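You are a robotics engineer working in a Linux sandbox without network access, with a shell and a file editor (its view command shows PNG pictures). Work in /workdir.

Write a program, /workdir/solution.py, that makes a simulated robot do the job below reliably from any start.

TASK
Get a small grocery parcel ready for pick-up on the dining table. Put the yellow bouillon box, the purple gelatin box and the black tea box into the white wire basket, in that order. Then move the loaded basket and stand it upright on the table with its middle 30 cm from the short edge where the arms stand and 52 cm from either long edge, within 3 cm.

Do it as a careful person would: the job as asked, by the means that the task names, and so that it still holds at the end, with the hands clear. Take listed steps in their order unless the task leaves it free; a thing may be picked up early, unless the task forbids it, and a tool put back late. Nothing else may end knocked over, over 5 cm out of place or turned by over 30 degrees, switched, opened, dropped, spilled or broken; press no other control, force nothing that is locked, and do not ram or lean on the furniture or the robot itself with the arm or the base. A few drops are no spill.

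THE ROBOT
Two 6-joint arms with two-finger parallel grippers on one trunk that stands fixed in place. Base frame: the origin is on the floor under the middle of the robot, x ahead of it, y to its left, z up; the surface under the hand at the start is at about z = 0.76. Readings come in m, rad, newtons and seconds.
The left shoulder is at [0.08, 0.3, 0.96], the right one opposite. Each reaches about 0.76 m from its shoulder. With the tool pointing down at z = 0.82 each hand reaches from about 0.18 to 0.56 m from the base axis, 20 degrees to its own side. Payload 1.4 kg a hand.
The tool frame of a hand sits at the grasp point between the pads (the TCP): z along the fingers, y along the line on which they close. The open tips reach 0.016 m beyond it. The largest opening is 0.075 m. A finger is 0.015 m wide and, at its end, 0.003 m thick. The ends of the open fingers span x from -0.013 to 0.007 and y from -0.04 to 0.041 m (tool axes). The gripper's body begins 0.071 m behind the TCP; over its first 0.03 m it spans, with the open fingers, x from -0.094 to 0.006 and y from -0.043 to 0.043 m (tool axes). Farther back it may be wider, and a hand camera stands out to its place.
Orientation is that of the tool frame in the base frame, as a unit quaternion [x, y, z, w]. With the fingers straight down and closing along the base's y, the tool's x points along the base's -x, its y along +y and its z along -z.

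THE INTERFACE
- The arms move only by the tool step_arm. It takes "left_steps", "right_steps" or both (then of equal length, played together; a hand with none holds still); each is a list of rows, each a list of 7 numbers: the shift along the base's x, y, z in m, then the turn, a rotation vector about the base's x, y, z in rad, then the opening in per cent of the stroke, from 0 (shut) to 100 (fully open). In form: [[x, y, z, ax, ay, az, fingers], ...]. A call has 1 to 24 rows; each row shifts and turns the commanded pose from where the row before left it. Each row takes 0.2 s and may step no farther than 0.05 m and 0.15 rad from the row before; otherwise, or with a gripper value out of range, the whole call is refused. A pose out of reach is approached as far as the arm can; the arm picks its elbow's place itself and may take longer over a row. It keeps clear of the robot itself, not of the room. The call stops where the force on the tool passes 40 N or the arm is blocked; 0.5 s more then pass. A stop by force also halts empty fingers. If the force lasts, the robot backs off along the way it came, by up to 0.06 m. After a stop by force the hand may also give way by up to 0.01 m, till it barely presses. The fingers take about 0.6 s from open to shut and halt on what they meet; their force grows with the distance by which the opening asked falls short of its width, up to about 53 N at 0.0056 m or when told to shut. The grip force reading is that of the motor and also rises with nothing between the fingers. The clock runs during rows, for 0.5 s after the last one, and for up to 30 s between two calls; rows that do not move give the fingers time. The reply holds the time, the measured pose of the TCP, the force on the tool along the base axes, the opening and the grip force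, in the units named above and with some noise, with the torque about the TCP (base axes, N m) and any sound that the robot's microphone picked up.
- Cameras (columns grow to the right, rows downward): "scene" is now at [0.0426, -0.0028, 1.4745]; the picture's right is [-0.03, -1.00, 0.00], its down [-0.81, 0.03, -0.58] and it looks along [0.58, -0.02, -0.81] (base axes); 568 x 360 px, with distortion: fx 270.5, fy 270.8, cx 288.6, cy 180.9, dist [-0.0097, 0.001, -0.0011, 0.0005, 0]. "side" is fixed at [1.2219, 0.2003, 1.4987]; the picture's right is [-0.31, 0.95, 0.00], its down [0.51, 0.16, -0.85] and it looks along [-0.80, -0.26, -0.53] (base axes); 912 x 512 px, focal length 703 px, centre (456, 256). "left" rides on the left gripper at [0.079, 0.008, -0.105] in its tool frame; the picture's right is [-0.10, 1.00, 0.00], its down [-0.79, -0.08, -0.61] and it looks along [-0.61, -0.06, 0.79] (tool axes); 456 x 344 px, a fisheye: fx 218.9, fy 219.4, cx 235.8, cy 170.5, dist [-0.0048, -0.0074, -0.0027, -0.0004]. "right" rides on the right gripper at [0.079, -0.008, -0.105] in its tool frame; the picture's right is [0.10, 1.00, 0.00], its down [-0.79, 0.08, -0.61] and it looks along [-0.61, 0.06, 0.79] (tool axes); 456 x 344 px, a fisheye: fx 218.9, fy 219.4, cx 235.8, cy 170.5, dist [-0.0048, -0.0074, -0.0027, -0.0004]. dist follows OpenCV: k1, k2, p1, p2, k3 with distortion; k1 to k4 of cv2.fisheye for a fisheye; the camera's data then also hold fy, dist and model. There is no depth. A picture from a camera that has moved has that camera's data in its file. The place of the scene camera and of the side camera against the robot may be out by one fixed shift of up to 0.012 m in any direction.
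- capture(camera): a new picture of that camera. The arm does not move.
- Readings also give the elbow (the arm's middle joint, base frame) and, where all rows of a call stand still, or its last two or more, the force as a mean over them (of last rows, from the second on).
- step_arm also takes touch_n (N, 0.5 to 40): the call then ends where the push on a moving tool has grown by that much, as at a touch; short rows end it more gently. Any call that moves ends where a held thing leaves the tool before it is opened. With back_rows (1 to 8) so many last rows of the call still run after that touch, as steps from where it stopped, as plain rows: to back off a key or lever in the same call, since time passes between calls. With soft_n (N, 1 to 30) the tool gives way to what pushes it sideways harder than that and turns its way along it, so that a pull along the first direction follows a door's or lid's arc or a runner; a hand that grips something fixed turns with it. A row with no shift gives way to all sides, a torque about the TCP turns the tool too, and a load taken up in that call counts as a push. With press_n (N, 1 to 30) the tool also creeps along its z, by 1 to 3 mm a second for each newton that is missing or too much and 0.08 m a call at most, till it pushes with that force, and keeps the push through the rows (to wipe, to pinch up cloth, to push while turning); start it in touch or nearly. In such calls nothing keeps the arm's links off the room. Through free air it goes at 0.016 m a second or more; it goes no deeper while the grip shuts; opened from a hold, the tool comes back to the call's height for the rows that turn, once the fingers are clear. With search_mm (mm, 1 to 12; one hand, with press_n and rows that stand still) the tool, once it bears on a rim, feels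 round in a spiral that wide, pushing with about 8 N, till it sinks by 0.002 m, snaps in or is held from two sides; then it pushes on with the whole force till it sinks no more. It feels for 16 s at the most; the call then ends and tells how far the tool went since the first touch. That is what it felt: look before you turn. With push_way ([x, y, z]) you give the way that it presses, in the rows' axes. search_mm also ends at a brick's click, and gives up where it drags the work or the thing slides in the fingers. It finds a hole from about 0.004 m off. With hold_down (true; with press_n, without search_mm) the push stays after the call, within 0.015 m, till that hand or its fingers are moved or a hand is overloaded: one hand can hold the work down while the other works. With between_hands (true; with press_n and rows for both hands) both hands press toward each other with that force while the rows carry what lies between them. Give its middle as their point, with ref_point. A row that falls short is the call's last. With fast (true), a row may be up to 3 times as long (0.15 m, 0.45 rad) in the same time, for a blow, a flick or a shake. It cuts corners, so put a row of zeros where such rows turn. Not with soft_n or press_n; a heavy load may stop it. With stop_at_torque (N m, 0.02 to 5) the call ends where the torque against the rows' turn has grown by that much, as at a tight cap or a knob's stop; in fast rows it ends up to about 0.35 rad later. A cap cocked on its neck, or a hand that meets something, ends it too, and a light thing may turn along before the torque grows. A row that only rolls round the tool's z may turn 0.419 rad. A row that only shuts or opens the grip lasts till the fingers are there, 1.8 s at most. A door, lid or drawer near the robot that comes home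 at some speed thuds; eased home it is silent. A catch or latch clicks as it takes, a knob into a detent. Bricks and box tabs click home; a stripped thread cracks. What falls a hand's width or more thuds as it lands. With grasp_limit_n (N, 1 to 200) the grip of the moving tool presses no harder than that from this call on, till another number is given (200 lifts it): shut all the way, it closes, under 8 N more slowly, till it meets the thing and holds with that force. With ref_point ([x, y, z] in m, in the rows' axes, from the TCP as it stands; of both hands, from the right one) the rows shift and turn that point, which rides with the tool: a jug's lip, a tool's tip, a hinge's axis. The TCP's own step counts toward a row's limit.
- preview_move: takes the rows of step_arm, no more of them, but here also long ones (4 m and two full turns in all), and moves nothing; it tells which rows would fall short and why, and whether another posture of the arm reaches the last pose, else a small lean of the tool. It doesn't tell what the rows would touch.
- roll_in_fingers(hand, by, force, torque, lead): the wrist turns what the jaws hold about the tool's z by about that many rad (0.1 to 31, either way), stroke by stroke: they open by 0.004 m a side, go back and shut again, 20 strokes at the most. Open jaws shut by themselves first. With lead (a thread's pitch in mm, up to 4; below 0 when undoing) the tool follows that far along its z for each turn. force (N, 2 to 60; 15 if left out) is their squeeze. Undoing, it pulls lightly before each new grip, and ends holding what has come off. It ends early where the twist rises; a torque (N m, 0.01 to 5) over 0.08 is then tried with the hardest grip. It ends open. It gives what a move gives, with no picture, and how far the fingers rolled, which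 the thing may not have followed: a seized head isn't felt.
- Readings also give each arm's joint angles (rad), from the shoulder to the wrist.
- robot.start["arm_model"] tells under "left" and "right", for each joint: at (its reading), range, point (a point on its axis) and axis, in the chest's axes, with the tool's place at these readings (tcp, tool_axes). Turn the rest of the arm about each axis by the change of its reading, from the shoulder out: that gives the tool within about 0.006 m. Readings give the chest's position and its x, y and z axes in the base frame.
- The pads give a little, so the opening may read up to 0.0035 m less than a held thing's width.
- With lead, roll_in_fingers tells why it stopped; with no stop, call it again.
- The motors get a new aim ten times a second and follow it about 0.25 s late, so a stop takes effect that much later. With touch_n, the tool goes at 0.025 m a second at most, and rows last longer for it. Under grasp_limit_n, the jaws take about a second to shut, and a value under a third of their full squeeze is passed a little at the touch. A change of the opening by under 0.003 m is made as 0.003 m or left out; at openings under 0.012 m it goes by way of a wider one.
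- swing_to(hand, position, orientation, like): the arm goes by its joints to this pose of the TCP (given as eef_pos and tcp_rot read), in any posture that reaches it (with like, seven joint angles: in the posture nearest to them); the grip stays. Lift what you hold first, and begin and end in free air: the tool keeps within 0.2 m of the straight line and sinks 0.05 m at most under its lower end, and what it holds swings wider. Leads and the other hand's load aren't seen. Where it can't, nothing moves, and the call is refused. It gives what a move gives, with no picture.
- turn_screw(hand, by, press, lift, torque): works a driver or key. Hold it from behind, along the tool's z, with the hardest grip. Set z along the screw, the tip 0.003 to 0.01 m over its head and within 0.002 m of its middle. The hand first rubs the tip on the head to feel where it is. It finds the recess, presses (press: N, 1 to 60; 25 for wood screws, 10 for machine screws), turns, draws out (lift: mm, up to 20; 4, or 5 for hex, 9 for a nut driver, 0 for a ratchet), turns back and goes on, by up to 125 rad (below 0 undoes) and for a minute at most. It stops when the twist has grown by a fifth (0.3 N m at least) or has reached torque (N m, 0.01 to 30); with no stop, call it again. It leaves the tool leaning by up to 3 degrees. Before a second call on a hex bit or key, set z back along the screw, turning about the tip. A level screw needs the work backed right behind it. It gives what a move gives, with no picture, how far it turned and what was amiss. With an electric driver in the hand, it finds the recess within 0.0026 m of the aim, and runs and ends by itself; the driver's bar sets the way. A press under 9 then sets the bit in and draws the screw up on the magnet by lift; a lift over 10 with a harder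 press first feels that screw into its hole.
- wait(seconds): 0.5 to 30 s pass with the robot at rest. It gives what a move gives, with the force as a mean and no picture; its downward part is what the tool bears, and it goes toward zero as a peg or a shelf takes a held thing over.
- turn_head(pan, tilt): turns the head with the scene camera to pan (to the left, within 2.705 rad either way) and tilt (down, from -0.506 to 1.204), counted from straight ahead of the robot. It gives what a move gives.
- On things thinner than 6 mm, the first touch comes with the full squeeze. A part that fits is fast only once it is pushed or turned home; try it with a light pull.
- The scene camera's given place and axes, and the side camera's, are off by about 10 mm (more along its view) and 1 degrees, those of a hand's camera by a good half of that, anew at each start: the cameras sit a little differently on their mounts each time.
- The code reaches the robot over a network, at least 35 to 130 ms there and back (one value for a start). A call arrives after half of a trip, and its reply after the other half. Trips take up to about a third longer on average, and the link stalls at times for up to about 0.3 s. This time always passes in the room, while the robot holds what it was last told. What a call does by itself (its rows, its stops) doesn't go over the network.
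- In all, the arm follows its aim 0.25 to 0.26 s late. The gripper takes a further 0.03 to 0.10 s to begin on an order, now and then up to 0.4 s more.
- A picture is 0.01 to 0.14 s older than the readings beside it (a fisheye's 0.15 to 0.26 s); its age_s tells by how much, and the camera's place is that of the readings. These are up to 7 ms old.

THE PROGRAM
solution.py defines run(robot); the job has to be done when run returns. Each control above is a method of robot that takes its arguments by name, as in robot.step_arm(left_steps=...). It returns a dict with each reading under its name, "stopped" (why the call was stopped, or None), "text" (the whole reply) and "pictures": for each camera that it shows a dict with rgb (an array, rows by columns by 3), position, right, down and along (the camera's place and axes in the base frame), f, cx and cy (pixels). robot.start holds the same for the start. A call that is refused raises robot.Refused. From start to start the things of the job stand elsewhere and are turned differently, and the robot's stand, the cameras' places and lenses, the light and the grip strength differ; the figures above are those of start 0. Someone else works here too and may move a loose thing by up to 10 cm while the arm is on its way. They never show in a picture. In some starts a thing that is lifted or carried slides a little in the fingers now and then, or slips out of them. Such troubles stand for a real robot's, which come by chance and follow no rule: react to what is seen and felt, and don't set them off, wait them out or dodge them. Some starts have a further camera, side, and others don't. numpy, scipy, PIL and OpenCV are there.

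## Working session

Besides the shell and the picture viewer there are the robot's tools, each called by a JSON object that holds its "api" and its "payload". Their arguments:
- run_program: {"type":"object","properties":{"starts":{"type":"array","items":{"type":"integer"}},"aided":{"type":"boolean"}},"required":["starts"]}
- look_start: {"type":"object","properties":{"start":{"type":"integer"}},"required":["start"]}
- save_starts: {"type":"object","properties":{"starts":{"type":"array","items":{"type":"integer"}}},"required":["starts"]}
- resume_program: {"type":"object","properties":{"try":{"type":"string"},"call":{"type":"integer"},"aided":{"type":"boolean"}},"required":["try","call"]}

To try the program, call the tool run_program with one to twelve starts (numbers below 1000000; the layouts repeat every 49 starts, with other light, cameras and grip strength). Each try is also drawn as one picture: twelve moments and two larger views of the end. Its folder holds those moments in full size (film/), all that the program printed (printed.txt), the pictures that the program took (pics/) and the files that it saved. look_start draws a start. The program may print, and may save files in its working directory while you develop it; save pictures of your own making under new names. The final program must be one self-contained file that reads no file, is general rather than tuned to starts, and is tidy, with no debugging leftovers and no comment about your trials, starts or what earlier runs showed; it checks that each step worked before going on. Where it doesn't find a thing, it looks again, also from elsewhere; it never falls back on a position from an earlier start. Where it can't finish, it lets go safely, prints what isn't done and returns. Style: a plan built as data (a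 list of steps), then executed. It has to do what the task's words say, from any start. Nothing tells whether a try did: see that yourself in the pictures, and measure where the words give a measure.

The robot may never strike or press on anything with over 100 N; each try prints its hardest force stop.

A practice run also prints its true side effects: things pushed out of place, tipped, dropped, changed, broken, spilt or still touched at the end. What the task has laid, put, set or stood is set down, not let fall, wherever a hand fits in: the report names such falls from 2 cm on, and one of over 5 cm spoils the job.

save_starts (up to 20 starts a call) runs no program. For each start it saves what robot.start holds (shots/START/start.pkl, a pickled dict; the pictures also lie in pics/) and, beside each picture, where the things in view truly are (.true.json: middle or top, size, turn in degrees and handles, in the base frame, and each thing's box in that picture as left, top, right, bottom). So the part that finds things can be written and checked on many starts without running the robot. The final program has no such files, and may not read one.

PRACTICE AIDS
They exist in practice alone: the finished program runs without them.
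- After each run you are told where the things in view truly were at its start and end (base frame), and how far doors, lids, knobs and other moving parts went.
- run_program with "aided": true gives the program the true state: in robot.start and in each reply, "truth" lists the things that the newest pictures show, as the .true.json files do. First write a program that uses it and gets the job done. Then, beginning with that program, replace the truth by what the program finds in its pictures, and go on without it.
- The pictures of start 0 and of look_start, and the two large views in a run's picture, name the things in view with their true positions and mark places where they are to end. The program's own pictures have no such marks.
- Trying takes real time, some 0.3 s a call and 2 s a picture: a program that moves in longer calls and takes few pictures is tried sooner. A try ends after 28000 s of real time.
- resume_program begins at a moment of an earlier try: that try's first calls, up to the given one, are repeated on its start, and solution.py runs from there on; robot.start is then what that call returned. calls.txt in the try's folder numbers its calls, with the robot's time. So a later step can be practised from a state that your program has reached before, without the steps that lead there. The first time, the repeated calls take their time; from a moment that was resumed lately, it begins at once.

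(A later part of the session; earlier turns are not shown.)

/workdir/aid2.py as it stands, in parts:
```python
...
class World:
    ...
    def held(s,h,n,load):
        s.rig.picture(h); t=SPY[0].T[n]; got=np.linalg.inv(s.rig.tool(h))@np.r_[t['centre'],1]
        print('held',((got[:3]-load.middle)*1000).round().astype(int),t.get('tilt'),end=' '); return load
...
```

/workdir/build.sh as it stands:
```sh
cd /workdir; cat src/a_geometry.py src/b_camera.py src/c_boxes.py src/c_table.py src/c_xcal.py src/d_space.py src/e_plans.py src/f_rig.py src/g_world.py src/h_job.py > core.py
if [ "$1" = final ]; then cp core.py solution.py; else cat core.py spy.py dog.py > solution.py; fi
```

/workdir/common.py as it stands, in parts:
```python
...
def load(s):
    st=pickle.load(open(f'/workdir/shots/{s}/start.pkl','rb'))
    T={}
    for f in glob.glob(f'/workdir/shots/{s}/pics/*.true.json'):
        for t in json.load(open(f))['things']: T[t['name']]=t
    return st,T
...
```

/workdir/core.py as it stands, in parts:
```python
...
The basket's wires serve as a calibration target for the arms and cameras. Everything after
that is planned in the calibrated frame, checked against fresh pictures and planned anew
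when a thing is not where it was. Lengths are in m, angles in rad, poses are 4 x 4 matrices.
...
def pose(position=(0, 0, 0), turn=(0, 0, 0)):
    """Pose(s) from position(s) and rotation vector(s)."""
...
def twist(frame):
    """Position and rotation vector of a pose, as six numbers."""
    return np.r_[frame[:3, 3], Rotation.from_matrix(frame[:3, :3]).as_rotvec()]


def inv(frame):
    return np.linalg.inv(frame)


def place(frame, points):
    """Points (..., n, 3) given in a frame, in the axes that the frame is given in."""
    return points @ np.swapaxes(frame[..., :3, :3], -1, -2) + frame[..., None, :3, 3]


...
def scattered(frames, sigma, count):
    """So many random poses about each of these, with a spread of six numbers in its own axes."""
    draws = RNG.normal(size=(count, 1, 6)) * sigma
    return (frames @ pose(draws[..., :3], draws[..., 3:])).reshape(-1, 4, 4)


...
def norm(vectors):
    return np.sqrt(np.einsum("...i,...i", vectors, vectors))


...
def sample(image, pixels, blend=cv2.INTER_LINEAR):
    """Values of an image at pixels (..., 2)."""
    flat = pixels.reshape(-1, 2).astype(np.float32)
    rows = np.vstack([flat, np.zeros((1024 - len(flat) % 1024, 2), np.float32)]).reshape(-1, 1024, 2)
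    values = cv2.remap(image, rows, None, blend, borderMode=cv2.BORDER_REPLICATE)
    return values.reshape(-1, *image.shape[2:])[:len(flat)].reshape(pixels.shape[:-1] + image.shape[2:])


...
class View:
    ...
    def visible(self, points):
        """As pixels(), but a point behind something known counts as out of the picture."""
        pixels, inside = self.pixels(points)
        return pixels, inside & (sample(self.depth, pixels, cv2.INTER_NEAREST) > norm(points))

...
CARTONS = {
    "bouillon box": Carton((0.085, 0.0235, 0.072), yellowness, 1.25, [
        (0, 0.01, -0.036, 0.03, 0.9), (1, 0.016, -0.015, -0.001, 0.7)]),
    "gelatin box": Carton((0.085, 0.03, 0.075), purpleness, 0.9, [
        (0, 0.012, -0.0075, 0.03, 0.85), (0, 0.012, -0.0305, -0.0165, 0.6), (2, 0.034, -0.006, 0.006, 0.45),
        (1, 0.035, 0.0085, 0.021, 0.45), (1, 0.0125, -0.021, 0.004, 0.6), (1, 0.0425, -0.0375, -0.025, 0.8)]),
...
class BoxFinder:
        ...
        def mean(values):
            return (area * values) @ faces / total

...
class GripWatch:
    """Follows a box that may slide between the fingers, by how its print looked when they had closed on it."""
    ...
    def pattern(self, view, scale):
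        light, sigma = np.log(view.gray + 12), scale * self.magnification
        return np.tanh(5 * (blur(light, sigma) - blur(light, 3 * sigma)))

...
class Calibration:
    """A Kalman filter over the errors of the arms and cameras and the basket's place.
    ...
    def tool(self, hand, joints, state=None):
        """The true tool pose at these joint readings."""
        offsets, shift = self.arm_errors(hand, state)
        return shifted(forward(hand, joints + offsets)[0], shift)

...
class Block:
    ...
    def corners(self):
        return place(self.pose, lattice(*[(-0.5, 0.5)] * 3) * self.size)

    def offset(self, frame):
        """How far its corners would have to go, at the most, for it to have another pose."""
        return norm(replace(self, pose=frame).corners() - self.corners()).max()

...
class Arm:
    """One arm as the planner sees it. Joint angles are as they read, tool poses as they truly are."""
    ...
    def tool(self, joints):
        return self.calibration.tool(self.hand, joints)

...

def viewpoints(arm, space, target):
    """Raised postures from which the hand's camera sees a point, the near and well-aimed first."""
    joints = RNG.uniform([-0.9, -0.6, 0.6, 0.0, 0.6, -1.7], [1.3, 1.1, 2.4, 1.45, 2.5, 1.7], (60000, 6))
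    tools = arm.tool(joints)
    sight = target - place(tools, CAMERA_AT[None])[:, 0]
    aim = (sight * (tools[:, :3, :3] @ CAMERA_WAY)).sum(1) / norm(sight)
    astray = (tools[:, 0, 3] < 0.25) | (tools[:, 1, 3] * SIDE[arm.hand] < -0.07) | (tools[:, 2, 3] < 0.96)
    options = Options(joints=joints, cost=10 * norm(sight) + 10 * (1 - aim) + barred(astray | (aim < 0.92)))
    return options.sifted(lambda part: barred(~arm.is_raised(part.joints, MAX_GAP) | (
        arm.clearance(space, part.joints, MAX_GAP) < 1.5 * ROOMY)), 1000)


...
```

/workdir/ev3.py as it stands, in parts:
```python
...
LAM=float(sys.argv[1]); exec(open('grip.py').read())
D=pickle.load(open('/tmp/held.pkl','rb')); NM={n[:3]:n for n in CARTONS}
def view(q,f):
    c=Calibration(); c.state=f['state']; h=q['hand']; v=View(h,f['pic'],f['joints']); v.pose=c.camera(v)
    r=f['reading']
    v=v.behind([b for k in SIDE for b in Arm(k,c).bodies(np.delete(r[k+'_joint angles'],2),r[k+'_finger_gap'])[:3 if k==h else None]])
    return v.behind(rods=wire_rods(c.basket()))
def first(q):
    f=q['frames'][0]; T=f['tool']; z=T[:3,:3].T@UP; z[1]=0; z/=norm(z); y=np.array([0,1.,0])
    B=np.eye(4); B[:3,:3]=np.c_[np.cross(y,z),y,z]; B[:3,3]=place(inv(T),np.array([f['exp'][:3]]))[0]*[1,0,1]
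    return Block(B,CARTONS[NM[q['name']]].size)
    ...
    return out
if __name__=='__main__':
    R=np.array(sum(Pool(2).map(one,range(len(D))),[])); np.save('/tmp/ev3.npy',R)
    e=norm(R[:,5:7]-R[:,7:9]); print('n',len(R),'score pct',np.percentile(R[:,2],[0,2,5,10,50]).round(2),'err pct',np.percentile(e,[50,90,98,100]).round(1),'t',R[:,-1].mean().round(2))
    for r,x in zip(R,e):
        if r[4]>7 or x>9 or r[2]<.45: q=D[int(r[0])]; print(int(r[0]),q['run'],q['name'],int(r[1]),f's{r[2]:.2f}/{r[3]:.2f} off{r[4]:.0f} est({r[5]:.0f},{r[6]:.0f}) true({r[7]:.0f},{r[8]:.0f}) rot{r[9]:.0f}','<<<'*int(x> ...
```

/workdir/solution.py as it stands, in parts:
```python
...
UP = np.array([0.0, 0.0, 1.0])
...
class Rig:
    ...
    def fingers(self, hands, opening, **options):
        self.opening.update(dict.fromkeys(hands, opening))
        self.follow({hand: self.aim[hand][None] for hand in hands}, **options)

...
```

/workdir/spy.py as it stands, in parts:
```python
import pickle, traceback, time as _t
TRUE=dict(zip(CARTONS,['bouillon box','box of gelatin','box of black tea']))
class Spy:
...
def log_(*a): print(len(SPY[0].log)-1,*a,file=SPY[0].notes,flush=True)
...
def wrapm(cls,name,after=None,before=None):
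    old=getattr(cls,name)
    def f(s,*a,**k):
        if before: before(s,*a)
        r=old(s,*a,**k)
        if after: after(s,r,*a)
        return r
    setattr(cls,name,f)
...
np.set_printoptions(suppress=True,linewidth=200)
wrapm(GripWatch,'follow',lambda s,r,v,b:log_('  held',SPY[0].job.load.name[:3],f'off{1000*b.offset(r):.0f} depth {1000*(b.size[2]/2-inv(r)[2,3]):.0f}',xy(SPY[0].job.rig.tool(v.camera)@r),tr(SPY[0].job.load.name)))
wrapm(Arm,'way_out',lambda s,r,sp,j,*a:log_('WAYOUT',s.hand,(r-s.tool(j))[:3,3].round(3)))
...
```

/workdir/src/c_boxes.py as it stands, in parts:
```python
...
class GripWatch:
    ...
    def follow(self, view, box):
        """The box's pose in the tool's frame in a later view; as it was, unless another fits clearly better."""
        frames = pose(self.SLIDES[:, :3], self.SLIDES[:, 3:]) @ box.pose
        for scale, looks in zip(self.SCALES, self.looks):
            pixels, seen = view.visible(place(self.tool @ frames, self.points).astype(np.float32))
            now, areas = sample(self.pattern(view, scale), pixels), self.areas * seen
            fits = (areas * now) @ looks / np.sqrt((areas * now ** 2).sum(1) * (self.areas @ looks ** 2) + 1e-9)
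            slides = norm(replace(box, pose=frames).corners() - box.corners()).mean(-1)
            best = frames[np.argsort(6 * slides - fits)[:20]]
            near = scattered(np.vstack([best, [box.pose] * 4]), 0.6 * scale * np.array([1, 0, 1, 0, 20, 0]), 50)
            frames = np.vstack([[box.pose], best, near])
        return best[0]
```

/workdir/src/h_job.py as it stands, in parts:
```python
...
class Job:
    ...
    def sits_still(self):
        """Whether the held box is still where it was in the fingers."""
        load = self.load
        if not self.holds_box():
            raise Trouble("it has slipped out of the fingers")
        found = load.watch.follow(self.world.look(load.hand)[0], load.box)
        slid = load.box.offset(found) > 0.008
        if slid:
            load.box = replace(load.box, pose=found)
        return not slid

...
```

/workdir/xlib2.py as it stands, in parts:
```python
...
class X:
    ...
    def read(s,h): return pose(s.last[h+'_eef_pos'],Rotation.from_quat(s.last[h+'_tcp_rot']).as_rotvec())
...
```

View /workdir/v/m.png

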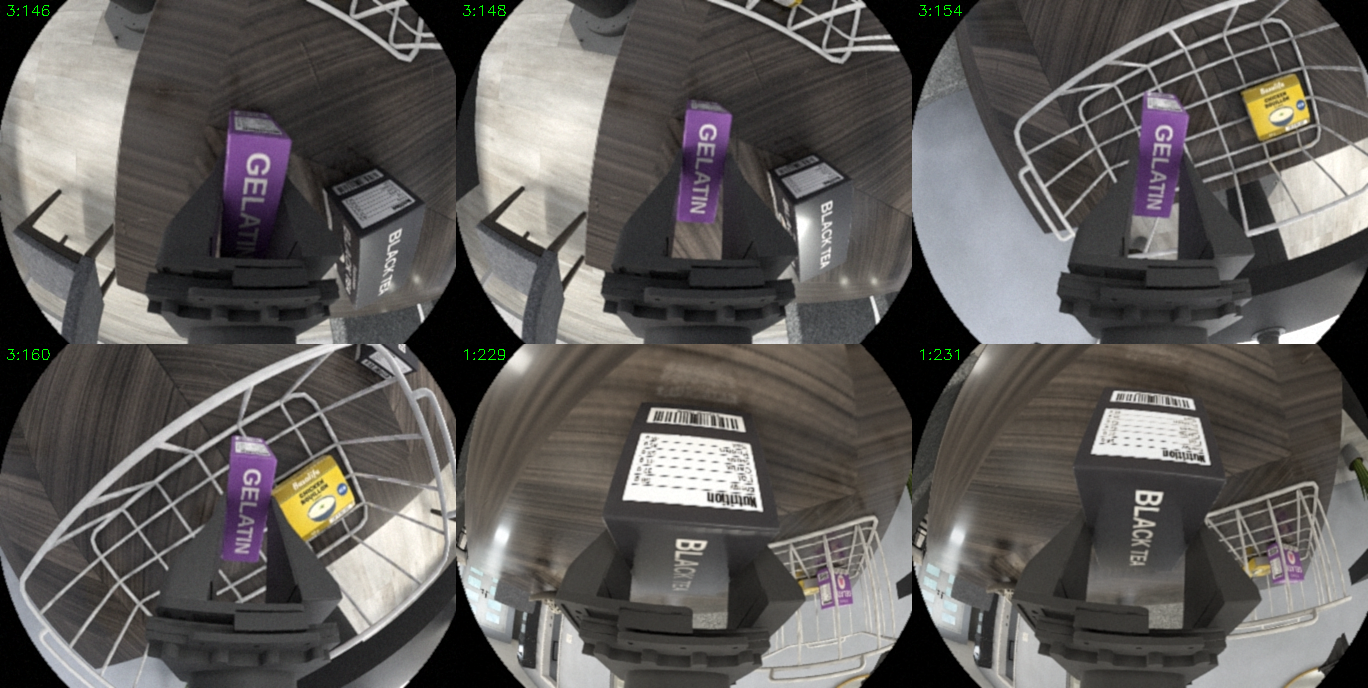

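```bash
cd /workdir && cat grip.py | head -40; cat > ev4.py <<'E'
from common import *
from core import *
import time,sys
from multiprocessing import Pool
D=pickle.load(open('/tmp/held.pkl','rb')); NM={n[:3]:n for n in CARTONS}
src=open('ev3.py').read(); exec(src[src.index('def view'):src.index('def one')])
TRUE=dict(zip(CARTONS,['bouillon box','box of gelatin','box of black tea']))
def follow(self, view, box, pen):
        frames = pose(self.SLIDES[:, :3], self.SLIDES[:, 3:]) @ box.pose
        for scale, looks in zip(self.SCALES, self.looks):
            pixels, seen = view.visible(place(self.tool @ frames, self.points).astype(np.float32))
            now, areas = sample(self.pattern(view, scale), pixels), self.areas * seen
            fits = (areas * now) @ looks / np.sqrt((areas * now ** 2).sum(1) * (self.areas @ looks ** 2) + 1e-9)
            slides = norm(replace(box, pose=frames).corners() - box.corners()).mean(-1)
            o=np.argsort(pen(slides) - fits)[:20]
            best = frames[o]; s,s0=fits[o[0]],fits[0]
            near = scattered(np.vstack([best, [box.pose] * 4]), 0.6 * scale * np.array([1, 0, 1, 0, 20, 0]), 50)
            frames = np.vstack([[box.pose], best, near])
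        return best[0],s,s0
log,_=pickle.load(open('runs/020_start3/log.pkl','rb')); st=pickle.load(open('runs/020_start3/states.pkl','rb'))
def fr(i):
    j=max(k for k in range(i+1) if 'right_joint angles' in log[k][2]); r=log[j][2]
    c=Calibration(); c.state=st[i]; J=np.delete(r['right_joint angles'],2); T=Arm('right',c).tool(J)
    t=[t for t in log[i][2]['truth'] if t['name']=='box of gelatin'][0]
    return dict(i=i,state=st[i],pic=log[i][2]['pictures']['right'],joints=J,reading=r,tool=T,exp=[.449,-.299,.7975],true=place(inv(T),np.array([t['centre']]))[0])
D.append(dict(run='020_3',name='gel',hand='right',frames=[fr(i) for i in (146,148,154,160)]))
PENS={'6':lambda s:6*s,'3':lambda s:3*s,'sat.12':lambda s:np.minimum(6*s,.12),'sat.08':lambda s:np.minimum(6*s,.08)}
def one(a):
    k,p=a
    q=D[k]; f0=q['frames'][0]; b=first(q); b0=b.pose; w=GripWatch(view(q,f0),f0['tool'],b); out=[]
    for f in q['frames'][1:]:
        P,s,s0=follow(w,view(q,f),b,PENS[p]); off=b.offset(P); b=replace(b,pose=P)
        d=1000*(P-b0)[[0,2],3]; dt=1000*(f['true']-f0['true'])[[0,2]]
        out.append((k,f['i'],s,s0,1000*off,*d,*dt,np.degrees(twist(inv(b0)@P)[4]),0))
    return out
if __name__=='__main__':
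  for p in PENS:
    R=np.array(sum(Pool(2).map(one,[(k,p) for k in range(len(D))]),[]))
    e=norm(R[:,5:7]-R[:,7:9]); print(p,'n',len(R),'score pct',np.percentile(R[:,2],[0,2,5,10,50]).round(2),'err pct',np.percentile(e,[50,90,98,100]).round(1),flush=True)
    for r,x in zip(R,e):
        if x>13 or r[0]==len(D)-1: q=D[int(r[0])]; print('  ',int(r[0]),q['run'],q['name'],int(r[1]),f's{r[2]:.2f}/{r[3]:.2f} off{r[4]:.0f} est({r[5]:.0f},{r[6]:.0f}) true({r[7]:.0f},{r[8]:.0f}) rot{r[9]:.0f}')
E
OMP_NUM_THREADS=1 OPENBLAS_NUM_THREADS=1 timeout 400 python3 ev4.py
```

```text
class GripWatch:
    """Follows a box that may slide between the fingers, by how its print looked when they had closed on it."""
    SCALES = 0.003, 0.002, 0.0012, 0.001
    SLIDES = lattice(np.arange(-0.036, 0.037, 0.004), [0], np.arange(-0.012, 0.045, 0.004),
                     [0], np.arange(-0.35, 0.36, 0.07), [0])

    def __init__(self, view, tool, box):
        self.tool = inv(view.pose) @ tool
        eye, points, areas = inv(self.tool @ box.pose)[:3, 3], [], []
        for face in (0, 2):
            lines = [np.arange(0.002 - half, half - 0.001, 0.003) for half in box.size / 2]
            lines[face] = [np.sign(eye[face]) * box.size[face] / 2]
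            points.append(lattice(*lines))
            areas.append(max(abs(eye[face]) - box.size[face] / 2, 0) / norm(eye - points[-1]) ** 3)
        self.points = np.vstack(points)
        pixels, seen = view.visible(place(self.tool @ box.pose, self.points))
        self.areas = np.concatenate(areas) * seen
        self.magnification = view.focal[0] / np.median(norm(eye - self.points))
        self.looks = [sample(self.pattern(view, scale), pixels) for scale in self.SCALES]

    def pattern(self, view, scale):
        light, sigma = np.log(view.gray + 12), scale * self.magnification
        return np.tanh(5 * (blur(light, sigma) - blur(light, 3 * sigma)))

    def follow(self, view, box):
        """The box's pose in the tool's frame in a later view; as it was, unless another fits clearly better."""
        frames = pose(self.SLIDES[:, :3], self.SLIDES[:, 3:]) @ box.pose
        for scale, looks in zip(self.SCALES, self.looks):
            pixels, seen = view.visible(place(self.tool @ frames, self.points).astype(np.float32))
            now, areas = sample(self.pattern(view, scale), pixels), self.areas * seen
            fits = (areas * now) @ looks / np.sqrt((areas * now ** 2).sum(1) * (self.areas @ looks ** 2) + 1e-9)
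            scores = fits - LAM * norm(replace(box, pose=frames).corners() - box.corners()).mean(-1)
            best = frames[np.argsort(-scores)[:20]]
            frames = np.vstack([[box.pose], best, scattered(np.vstack([best, [box.pose] * 4]), 0.6 * scale * np.array([1, 0, 1, 0, 20, 0]), 50)])
        return best[0], fits[scores.argmax()], fits[0]
6 n 199 score pct [0.   0.43 0.65 0.78 0.95] err pct [ 2.6  6.4  8.6 41.5]
   9 015_start12 tea 181 s0.65/0.21 off11 est(-3,1) true(12,5) rot-7
   64 020_3 gel 148 s0.00/-0.14 off6 est(2,3) true(-7,43) rot-3
   64 020_3 gel 154 s0.43/0.03 off39 est(-6,32) true(-4,48) rot-13
   64 020_3 gel 160 s0.36/0.26 off18 est(-10,43) true(-4,47) rot-21
3 n 199 score pct [0.15 0.4  0.65 0.78 0.95] err pct [ 2.7  6.5 10.6 61.4]
   9 015_start12 tea 181 s0.65/0.21 off11 est(-3,1) true(12,5) rot-7
   64 020_3 gel 148 s0.19/-0.14 off63 est(-39,3) true(-7,43) rot29
   64 020_3 gel 154 s0.15/-0.00 off13 est(-43,7) true(-4,48) rot38
   64 020_3 gel 160 s0.17/-0.05 off20 est(-44,1) true(-4,47) rot23
sat.12 n 199 score pct [0.14 0.4  0.65 0.78 0.95] err pct [ 2.7  6.4  9.3 55.5]
   9 015_start12 tea 181 s0.65/0.21 off11 est(-3,1) true(12,5) rot-7
   64 020_3 gel 148 s0.23/-0.14 off64 est(-38,7) true(-7,43) rot29
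   64 020_3 gel 154 s0.14/0.04 off11 est(-42,7) true(-4,48) rot37
   64 020_3 gel 160 s0.24/-0.06 off7 est(-40,12) true(-4,47) rot38
sat.08 n 199 score pct [0.17 0.4  0.65 0.78 0.95] err pct [ 2.7  6.4  9.3 72.3]
   9 015_start12 tea 181 s0.65/0.21 off11 est(-3,1) true(12,5) rot-7
   64 020_3 gel 148 s0.23/-0.14 off64 est(-38,7) true(-7,43) rot29
   64 020_3 gel 154 s0.18/0.04 off43 est(-73,24) true(-4,48) rot36
   64 020_3 gel 160 s0.17/-0.16 off50 est(-45,0) true(-4,47) rot22
```

```bash
cd /workdir && python3 - <<'E'
p='src/c_boxes.py'; s=open(p).read()
s=s.replace("np.arange(-0.012, 0.045, 0.004)","np.arange(-0.012, 0.053, 0.004)")
s=s.replace('''        """The box's pose in the tool's frame in a later view; as it was, unless another fits clearly better."""''','''        """The box's pose (tool frame) in a later view: as it was unless another fits better; None if none fits."""''')
s=s.replace('''            best = frames[np.argsort(6 * slides - fits)[:20]]
''','''            ranks = np.argsort(6 * slides - fits)
            best = frames[ranks[:20]]
''')
s=s.replace('''        return best[0]
''','''        return best[0] if fits[ranks[0]] > 0.3 else None
''')
open(p,'w').write(s)
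p='src/h_job.py'; s=open(p).read()
s=s.replace('''        """Whether the held box is still where it was in the fingers."""''','''        """Whether the held box is where it was in the fingers. Lost from sight, it counts as slid to their tips."""''')
s=s.replace('''        slid = load.box.offset(found) > 0.008
''','''        if found is None:
            found = load.box.pose @ pose(-max(load.depth, 0) * UP)
        slid = load.box.offset(found) > 0.008
''')
open(p,'w').write(s)
s=open('spy.py').read()
s=s.replace("wrapm(GripWatch,'follow',lambda s,r,v,b:log_(","wrapm(GripWatch,'follow',lambda s,r,v,b:log_('  held LOST') if r is None else log_(")
open('spy.py','w').write(s)
E
sh build.sh final && awk 'length>120' solution.py; python3 - <<'E'
import ast,re,collections
s=open('/workdir/solution.py').read(); t=ast.parse(s)
names=set()
for n in ast.walk(t):
    if isinstance(n,(ast.FunctionDef,ast.ClassDef)): names.add(n.name)
    elif isinstance(n,ast.Name) and isinstance(n.ctx,ast.Store): names.add(n.id)
    elif isinstance(n,ast.alias): names.add(n.asname or n.name)
    elif isinstance(n,ast.Attribute) and isinstance(n.ctx,ast.Store): names.add(n.attr)
    elif isinstance(n,ast.arg): names.add(n.arg)
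c=collections.Counter(re.findall(r'\w+',s)); print('once:',[n for n in names if c[n]<2])
print(re.findall(r'truth|open\(|pickle|spy|trial',s)); print(len(s.splitlines()))
import importlib.util,sys; sys.path.insert(0,'/workdir'); import solution as S, numpy as np
print(S.pose(-max(.02,0)*S.UP)[:3,3], S.pose(-max(-.02,0)*S.UP)[:3,3])
E
head -30 solution.py; cp solution.py /tmp/final_021.py; rm -rf /tmp/src_021; cp -r src /tmp/src_021
```

```text
once: ['TABLE_LENGTH', '__add__', '__len__', '__getitem__']
[]
2079
[-0.   -0.   -0.02] [0. 0. 0.]
"""Pack three grocery boxes into a wire basket and stand the basket at its pick-up place.

The basket's wires serve as a calibration target for the arms and cameras. Everything after
that is planned in the calibrated frame, checked against fresh pictures and planned anew
when a thing is not where it was. Lengths are in m, angles in rad, poses are 4 x 4 matrices.
"""
import contextlib
import copy
import functools
from collections.abc import Callable
from dataclasses import dataclass, replace

import cv2
import numpy as np
from scipy.spatial.transform import Rotation

# ---------------------------------------------------------------------------- geometry

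TABLE_Z = 0.76
TABLE_LENGTH, TABLE_WIDTH = 2.04, 1.04
GOAL_FROM_EDGE = 0.3
UP = np.array([0.0, 0.0, 1.0])
RNG = np.random.default_rng(0)


def pose(position=(0, 0, 0), turn=(0, 0, 0)):
    """Pose(s) from position(s) and rotation vector(s)."""
    position, turn = np.broadcast_arrays(np.asarray(position, float), np.asarray(turn, float))
    out = np.zeros(position.shape[:-1] + (4, 4))
    out[..., :3, :3] = Rotation.from_rotvec(np.array(turn).reshape(-1, 3)).as_matrix().reshape(
```

{"api": "run_program", "payload": {"starts": [1014,1016,1017,1019,1020,1022,1023,1025,1026,1027,986,1021], "aided": false}}

```text
start 1014: the program ran to its end; ended at 384 s after 185 calls; force stops 0; side effects: none; picture: runs/021_start1014/film.png
truly, at the start (base frame, m): bouillon box middle [0.587, 0.365, 0.796], turned 101.0 degrees; chest basket top [0.575, 0.056, 0.766], turned 0.0 degrees; box of gelatin middle [0.448, -0.21, 0.797], turned 31.0 degrees; box of black tea middle [0.628, -0.361, 0.797], turned 160.0 degrees; freezer basket middle [0.575, 0.056, 0.845], turned 0.0 degrees; dining table top [1.36, -0.07, 0.76], turned -90.0 degrees
truly, at the end (base frame, m): bouillon box middle [0.587, 0.365, 0.796], turned 101.0 degrees; chest basket top [0.478, 0.024, 0.766], turned 0.0 degrees; box of gelatin middle [0.448, -0.21, 0.797], turned 31.0 degrees; box of black tea middle [0.628, -0.361, 0.797], turned 160.0 degrees; freezer basket middle [0.478, 0.024, 0.845], turned 0.0 degrees; dining table top [1.36, -0.07, 0.76], turned -90.0 degrees
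the bouillon box in the basket: it can be neither taken nor drawn nearer
the bouillon box in the basket: it can be neither taken nor drawn nearer
the bouillon box in the basket: it can be neither taken nor drawn nearer
the bouillon box in the basket: it can be neither taken nor drawn nearer
the bouillon box in the basket: it can be neither taken nor drawn nearer
the bouillon box in the basket: it can be neither taken nor drawn nearer
the bouillon box in the basket: it can be neither taken nor drawn nearer
the bouillon box in the basket: it can be neither taken nor drawn nearer
the bouillon box in the basket: it can be neither taken nor drawn nearer
the bouillon box in the basket: it can be neither taken nor drawn nearer
the bouillon box in the basket: it can be neither taken nor drawn nearer
the bouillon box in the basket: it can be neither taken nor drawn nearer
the bouillon box in the basket: it can be neither taken nor drawn nearer
the bouillon box in the basket: it can be neither taken nor drawn nearer
the bouillon box in the basket: it can be neither taken nor drawn nearer
the bouillon box in the basket: it can be neither taken nor drawn nearer
the bouillon box in the basket: it can be neither taken nor drawn nearer
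the bouillon box in the basket: it can be neither taken nor drawn nearer
the bouillon box in the basket: it can be neither taken nor drawn nearer
Not done: the bouillon box in the basket; the gelatin box in the basket; the tea box in the basket; the loaded basket at the pick-up place

start 1016: the program ran to its end; ended at 184 s after 106 calls; force stops 0; side effects: none; picture: runs/021_start1016/film.png
truly, at the start (base frame, m): bouillon box middle [0.441, 0.308, 0.796], turned -178.0 degrees; chest basket top [0.421, -0.169, 0.766], turned 0.0 degrees; box of gelatin middle [0.448, -0.404, 0.797], turned 167.0 degrees; box of black tea middle [0.626, -0.314, 0.797], turned 8.0 degrees; freezer basket middle [0.421, -0.169, 0.845], turned 0.0 degrees
truly, at the end (base frame, m): bouillon box middle [0.412, -0.262, 0.802], turned 103.0 degrees; chest basket top [0.421, -0.169, 0.766], turned 0.0 degrees; box of gelatin middle [0.448, -0.404, 0.797], turned 167.0 degrees; box of black tea middle [0.626, -0.314, 0.797], turned 8.0 degrees; freezer basket middle [0.421, -0.169, 0.845], turned 0.0 degrees; dining table top [1.31, -0.02, 0.76], turned -90.0 degrees
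the bouillon box in the basket: there is no place to set it down
the bouillon box in the basket: there is no place to set it down
the bouillon box in the basket: there is no place to set it down
the bouillon box in the basket: there is no place to set it down
the bouillon box in the basket: there is no place to set it down
the bouillon box in the basket: there is no place to set it down
the bouillon box in the basket: there is no place to set it down
the bouillon box in the basket: there is no place to set it down
the bouillon box in the basket: there is no place to set it down
the bouillon box in the basket: there is no place to set it down
the bouillon box in the basket: there is no place to set it down
the bouillon box in the basket: there is no place to set it down
the bouillon box in the basket: there is no place to set it down
the bouillon box in the basket: there is no place to set it down
the bouillon box in the basket: there is no place to set it down
the bouillon box in the basket: there is no place to set it down
the bouillon box in the basket: there is no place to set it down
Not done: the bouillon box in the basket; the gelatin box in the basket; the tea box in the basket; the loaded basket at the pick-up place

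start 1017: the program ran to its end; ended at 346 s after 205 calls; force stops 0; side effects: none; picture: runs/021_start1017/film.png
truly, at the start (base frame, m): bouillon box middle [0.409, 0.421, 0.796], turned 155.0 degrees; chest basket top [0.434, 0.155, 0.766], turned 0.0 degrees; box of gelatin middle [0.34, -0.253, 0.797], turned -9.0 degrees; box of black tea middle [0.583, -0.254, 0.797], turned 143.0 degrees; freezer basket middle [0.434, 0.155, 0.845], turned 0.0 degrees; dining table top [1.31, -0.02, 0.76], turned -90.0 degrees
truly, at the end (base frame, m): bouillon box middle [0.616, 0.09, 0.802], turned -92.0 degrees; chest basket top [0.592, -0.021, 0.766], turned 0.0 degrees; box of gelatin middle [0.557, 0.057, 0.803], turned 97.0 degrees; box of black tea middle [0.605, -0.048, 0.803], turned -118.0 degrees; freezer basket middle [0.592, -0.021, 0.845], turned 0.0 degrees; dining table top [1.31, -0.02, 0.76], turned -90.0 degrees
Done: the three boxes are in the basket, and it stands at the pick-up place.

start 1019: the program ran to its end; ended at 425 s after 246 calls; force stops 0; side effects: none; picture: runs/021_start1019/film.png
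truly, at the start (base frame, m): bouillon box middle [0.49, 0.334, 0.796], turned -106.0 degrees; chest basket top [0.477, -0.029, 0.766], turned 0.0 degrees; box of gelatin middle [0.359, -0.322, 0.797], turned 140.0 degrees; box of black tea middle [0.513, -0.378, 0.797], turned 126.0 degrees; freezer basket middle [0.477, -0.029, 0.845], turned 0.0 degrees
truly, at the end (base frame, m): bouillon box middle [0.628, 0.024, 0.802], turned 32.0 degrees; chest basket top [0.594, -0.024, 0.766], turned 0.0 degrees; box of gelatin middle [0.565, 0.085, 0.803], turned -73.0 degrees; box of black tea middle [0.588, -0.099, 0.803], turned 105.0 degrees; freezer basket middle [0.594, -0.024, 0.845], turned 0.0 degrees; dining table top [1.31, -0.02, 0.76], turned -90.0 degrees
the gelatin box in the basket: things are not seen where they were
the tea box in the basket: things are not seen where they were
Done: the three boxes are in the basket, and it stands at the pick-up place.

start 1020: the program ran to its end; ended at 377 s after 211 calls; force stops 0; side effects: none; picture: runs/021_start1020/film.png
truly, at the start (base frame, m): bouillon box middle [0.416, 0.1, 0.796], turned -15.0 degrees; chest basket top [0.456, -0.158, 0.766], turned 0.0 degrees; box of gelatin middle [0.403, -0.465, 0.797], turned -144.0 degrees; box of black tea middle [0.545, -0.455, 0.797], turned 10.0 degrees; freezer basket middle [0.456, -0.158, 0.845], turned 0.0 degrees
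truly, at the end (base frame, m): bouillon box middle [0.624, -0.189, 0.802], turned -133.0 degrees; chest basket top [0.645, -0.078, 0.766], turned 0.0 degrees; box of gelatin middle [0.683, -0.12, 0.803], turned 110.0 degrees; box of black tea middle [0.636, 0.009, 0.803], turned 76.0 degrees; freezer basket middle [0.645, -0.078, 0.845], turned 0.0 degrees; dining table top [1.36, -0.07, 0.76], turned -90.0 degrees
Done: the three boxes are in the basket, and it stands at the pick-up place.

start 1022: the program ran to its end; ended at 309 s after 148 calls; force stops 0; side effects: none; picture: runs/021_start1022/film.png
truly, at the start (base frame, m): bouillon box middle [0.568, 0.492, 0.796], turned -71.0 degrees; chest basket top [0.647, 0.209, 0.766], turned 0.0 degrees; box of gelatin middle [0.484, 0.01, 0.797], turned -137.0 degrees; box of black tea middle [0.605, -0.078, 0.797], turned -125.0 degrees; freezer basket middle [0.647, 0.209, 0.845], turned 0.0 degrees; dining table top [1.41, 0.03, 0.76], turned -90.0 degrees
truly, at the end (base frame, m): bouillon box middle [0.568, 0.492, 0.796], turned -71.0 degrees; chest basket top [0.647, 0.209, 0.766], turned 0.0 degrees; box of gelatin middle [0.484, 0.01, 0.797], turned -137.0 degrees; box of black tea middle [0.605, -0.078, 0.797], turned -125.0 degrees; freezer basket middle [0.647, 0.209, 0.845], turned 0.0 degrees; dining table top [1.41, 0.03, 0.76], turned -90.0 degrees
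the bouillon box in the basket: it can be neither taken nor drawn nearer
the bouillon box in the basket: it can be neither taken nor drawn nearer
the bouillon box in the basket: it can be neither taken nor drawn nearer
the bouillon box in the basket: it can be neither taken nor drawn nearer
the bouillon box in the basket: it can be neither taken nor drawn nearer
the bouillon box in the basket: it can be neither taken nor drawn nearer
the bouillon box in the basket: it can be neither taken nor drawn nearer
the bouillon box in the basket: it can be neither taken nor drawn nearer
the bouillon box in the basket: it can be neither taken nor drawn nearer
the bouillon box in the basket: it can be neither taken nor drawn nearer
the bouillon box in the basket: it can be neither taken nor drawn nearer
the bouillon box in the basket: it can be neither taken nor drawn nearer
the bouillon box in the basket: it can be neither taken nor drawn nearer
the bouillon box in the basket: it can be neither taken nor drawn nearer
the bouillon box in the basket: it can be neither taken nor drawn nearer
the bouillon box in the basket: it can be neither taken nor drawn nearer
the bouillon box in the basket: it can be neither taken nor drawn nearer
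the bouillon box in the basket: it can be neither taken nor drawn nearer
the bouillon box in the basket: it can be neither taken nor drawn nearer
the bouillon box in the basket: it can be neither taken nor drawn nearer
Not done: the bouillon box in the basket; the gelatin box in the basket; the tea box in the basket; the loaded basket at the pick-up place

start 1023: the program ran to its end; ended at 480 s after 273 calls; force stops 0; side effects: none; picture: runs/021_start1023/film.png
truly, at the start (base frame, m): bouillon box middle [0.456, 0.46, 0.796], turned 160.0 degrees; chest basket top [0.551, 0.197, 0.766], turned 0.0 degrees; box of gelatin middle [0.427, -0.255, 0.797], turned 102.0 degrees; box of black tea middle [0.578, -0.18, 0.797], turned 50.0 degrees; freezer basket middle [0.551, 0.197, 0.845], turned 0.0 degrees
truly, at the end (base frame, m): bouillon box middle [0.564, -0.122, 0.802], turned 82.0 degrees; chest basket top [0.592, -0.014, 0.766], turned 0.0 degrees; box of gelatin middle [0.628, -0.058, 0.803], turned 116.0 degrees; box of black tea middle [0.59, 0.072, 0.803], turned 94.0 degrees; freezer basket middle [0.592, -0.014, 0.845], turned 0.0 degrees; dining table top [1.31, -0.02, 0.76], turned -90.0 degrees
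the tea box in the basket: things are not seen where they were
Done: the three boxes are in the basket, and it stands at the pick-up place.

start 1025: the program ran to its end; ended at 428 s after 245 calls; force stops 0; side effects: none; picture: runs/021_start1025/film.png
truly, at the start (base frame, m): bouillon box middle [0.482, 0.251, 0.796], turned -3.0 degrees; chest basket top [0.468, -0.018, 0.766], turned 0.0 degrees; box of gelatin middle [0.474, -0.453, 0.797], turned 94.0 degrees; box of black tea middle [0.649, -0.433, 0.797], turned 34.0 degrees; freezer basket middle [0.468, -0.018, 0.845], turned 0.0 degrees; dining table top [1.41, -0.07, 0.76], turned -90.0 degrees
truly, at the end (base frame, m): bouillon box middle [0.694, -0.187, 0.802], turned -81.0 degrees; chest basket top [0.689, -0.078, 0.766], turned 1.0 degrees; box of gelatin middle [0.642, 0.03, 0.803], turned -62.0 degrees; box of black tea middle [0.699, -0.066, 0.803], turned 65.0 degrees; freezer basket middle [0.689, -0.078, 0.845], turned 1.0 degrees; dining table top [1.41, -0.07, 0.76], turned -90.0 degrees
the bouillon box in the basket: stopped in row 8 (left hand): the held thing left the tool; the commanded pose is now the measured one
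the gelatin box in the basket: stopped in row 6 (right hand): the held thing left the tool; the commanded pose is now the measured one
the tea box in the basket: things are not seen where they were
Done: the three boxes are in the basket, and it stands at the pick-up place.

start 1026: the program ran to its end; ended at 136 s after 61 calls; force stops 0; side effects: none; picture: runs/021_start1026/film.png
truly, at the start (base frame, m): bouillon box middle [0.541, 0.144, 0.796], turned -142.0 degrees; chest basket top [0.485, -0.15, 0.766], turned 0.0 degrees; box of gelatin middle [0.448, -0.536, 0.797], turned 3.0 degrees; box of black tea middle [0.464, -0.439, 0.797], turned 83.0 degrees; freezer basket middle [0.485, -0.15, 0.845], turned 0.0 degrees; dining table top [1.36, -0.07, 0.76], turned -90.0 degrees
truly, at the end (base frame, m): bouillon box middle [0.541, 0.144, 0.796], turned -142.0 degrees; chest basket top [0.485, -0.15, 0.766], turned 0.0 degrees; box of gelatin middle [0.448, -0.536, 0.797], turned 3.0 degrees; box of black tea middle [0.464, -0.439, 0.797], turned 83.0 degrees; freezer basket middle [0.485, -0.15, 0.845], turned 0.0 degrees; dining table top [1.36, -0.07, 0.76], turned -90.0 degrees
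Not done: the table's edges found; the bouillon box in the basket; the gelatin box in the basket; the tea box in the basket; the loaded basket at the pick-up place

start 1027: the program ran to its end; ended at 484 s after 240 calls; force stops 0; side effects: none; picture: runs/021_start1027/film.png
truly, at the start (base frame, m): bouillon box middle [0.612, 0.419, 0.796], turned -135.0 degrees; chest basket top [0.413, 0.116, 0.766], turned 0.0 degrees; box of gelatin middle [0.384, -0.157, 0.797], turned -120.0 degrees; box of black tea middle [0.611, -0.183, 0.797], turned -18.0 degrees; freezer basket middle [0.413, 0.116, 0.845], turned 0.0 degrees; dining table top [1.36, -0.02, 0.76], turned -90.0 degrees
truly, at the end (base frame, m): bouillon box middle [0.608, -0.135, 0.802], turned 101.0 degrees; chest basket top [0.64, -0.025, 0.766], turned 0.0 degrees; box of gelatin middle [0.625, 0.075, 0.803], turned -106.0 degrees; box of black tea middle [0.651, -0.045, 0.803], turned 111.0 degrees; freezer basket middle [0.64, -0.025, 0.845], turned 0.0 degrees; dining table top [1.36, -0.02, 0.76], turned -90.0 degrees
Done: the three boxes are in the basket, and it stands at the pick-up place.

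start 986: the program ran to its end; ended at 488 s after 293 calls; force stops 0; side effects: none; picture: runs/021_start986/film.png
truly, at the start (base frame, m): bouillon box middle [0.554, 0.115, 0.796], turned 60.0 degrees; chest basket top [0.515, -0.207, 0.766], turned 0.0 degrees; box of gelatin middle [0.501, -0.472, 0.797], turned 161.0 degrees; box of black tea middle [0.678, -0.378, 0.797], turned 105.0 degrees; freezer basket middle [0.515, -0.207, 0.845], turned 0.0 degrees; dining table top [1.41, -0.02, 0.76], turned -90.0 degrees
truly, at the end (base frame, m): bouillon box middle [0.716, 0.022, 0.802], turned 60.0 degrees; chest basket top [0.689, -0.02, 0.766], turned 6.0 degrees; box of gelatin middle [0.659, 0.058, 0.803], turned -91.0 degrees; box of black tea middle [0.684, -0.105, 0.803], turned -171.0 degrees; freezer basket middle [0.689, -0.02, 0.845], turned 6.0 degrees; dining table top [1.41, -0.02, 0.76], turned -90.0 degrees
Done: the three boxes are in the basket, and it stands at the pick-up place.

start 1021: the program ran to its end; ended at 561 s after 326 calls; force stops 0; side effects: none; picture: runs/021_start1021/film.png
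truly, at the start (base frame, m): bouillon box middle [0.485, 0.169, 0.796], turned 49.0 degrees; chest basket top [0.579, -0.201, 0.766], turned 0.0 degrees; box of gelatin middle [0.432, -0.488, 0.797], turned 7.0 degrees; box of black tea middle [0.737, -0.403, 0.797], turned 94.0 degrees; freezer basket middle [0.579, -0.201, 0.845], turned 0.0 degrees
truly, at the end (base frame, m): bouillon box middle [0.727, 0.086, 0.802], turned 67.0 degrees; chest basket top [0.694, -0.024, 0.766], turned -1.0 degrees; box of gelatin middle [0.665, 0.025, 0.803], turned 96.0 degrees; box of black tea middle [0.679, -0.1, 0.803], turned 102.0 degrees; freezer basket middle [0.694, -0.024, 0.845], turned -1.0 degrees; dining table top [1.41, -0.02, 0.76], turned -90.0 degrees
Done: the three boxes are in the basket, and it stands at the pick-up place.
```

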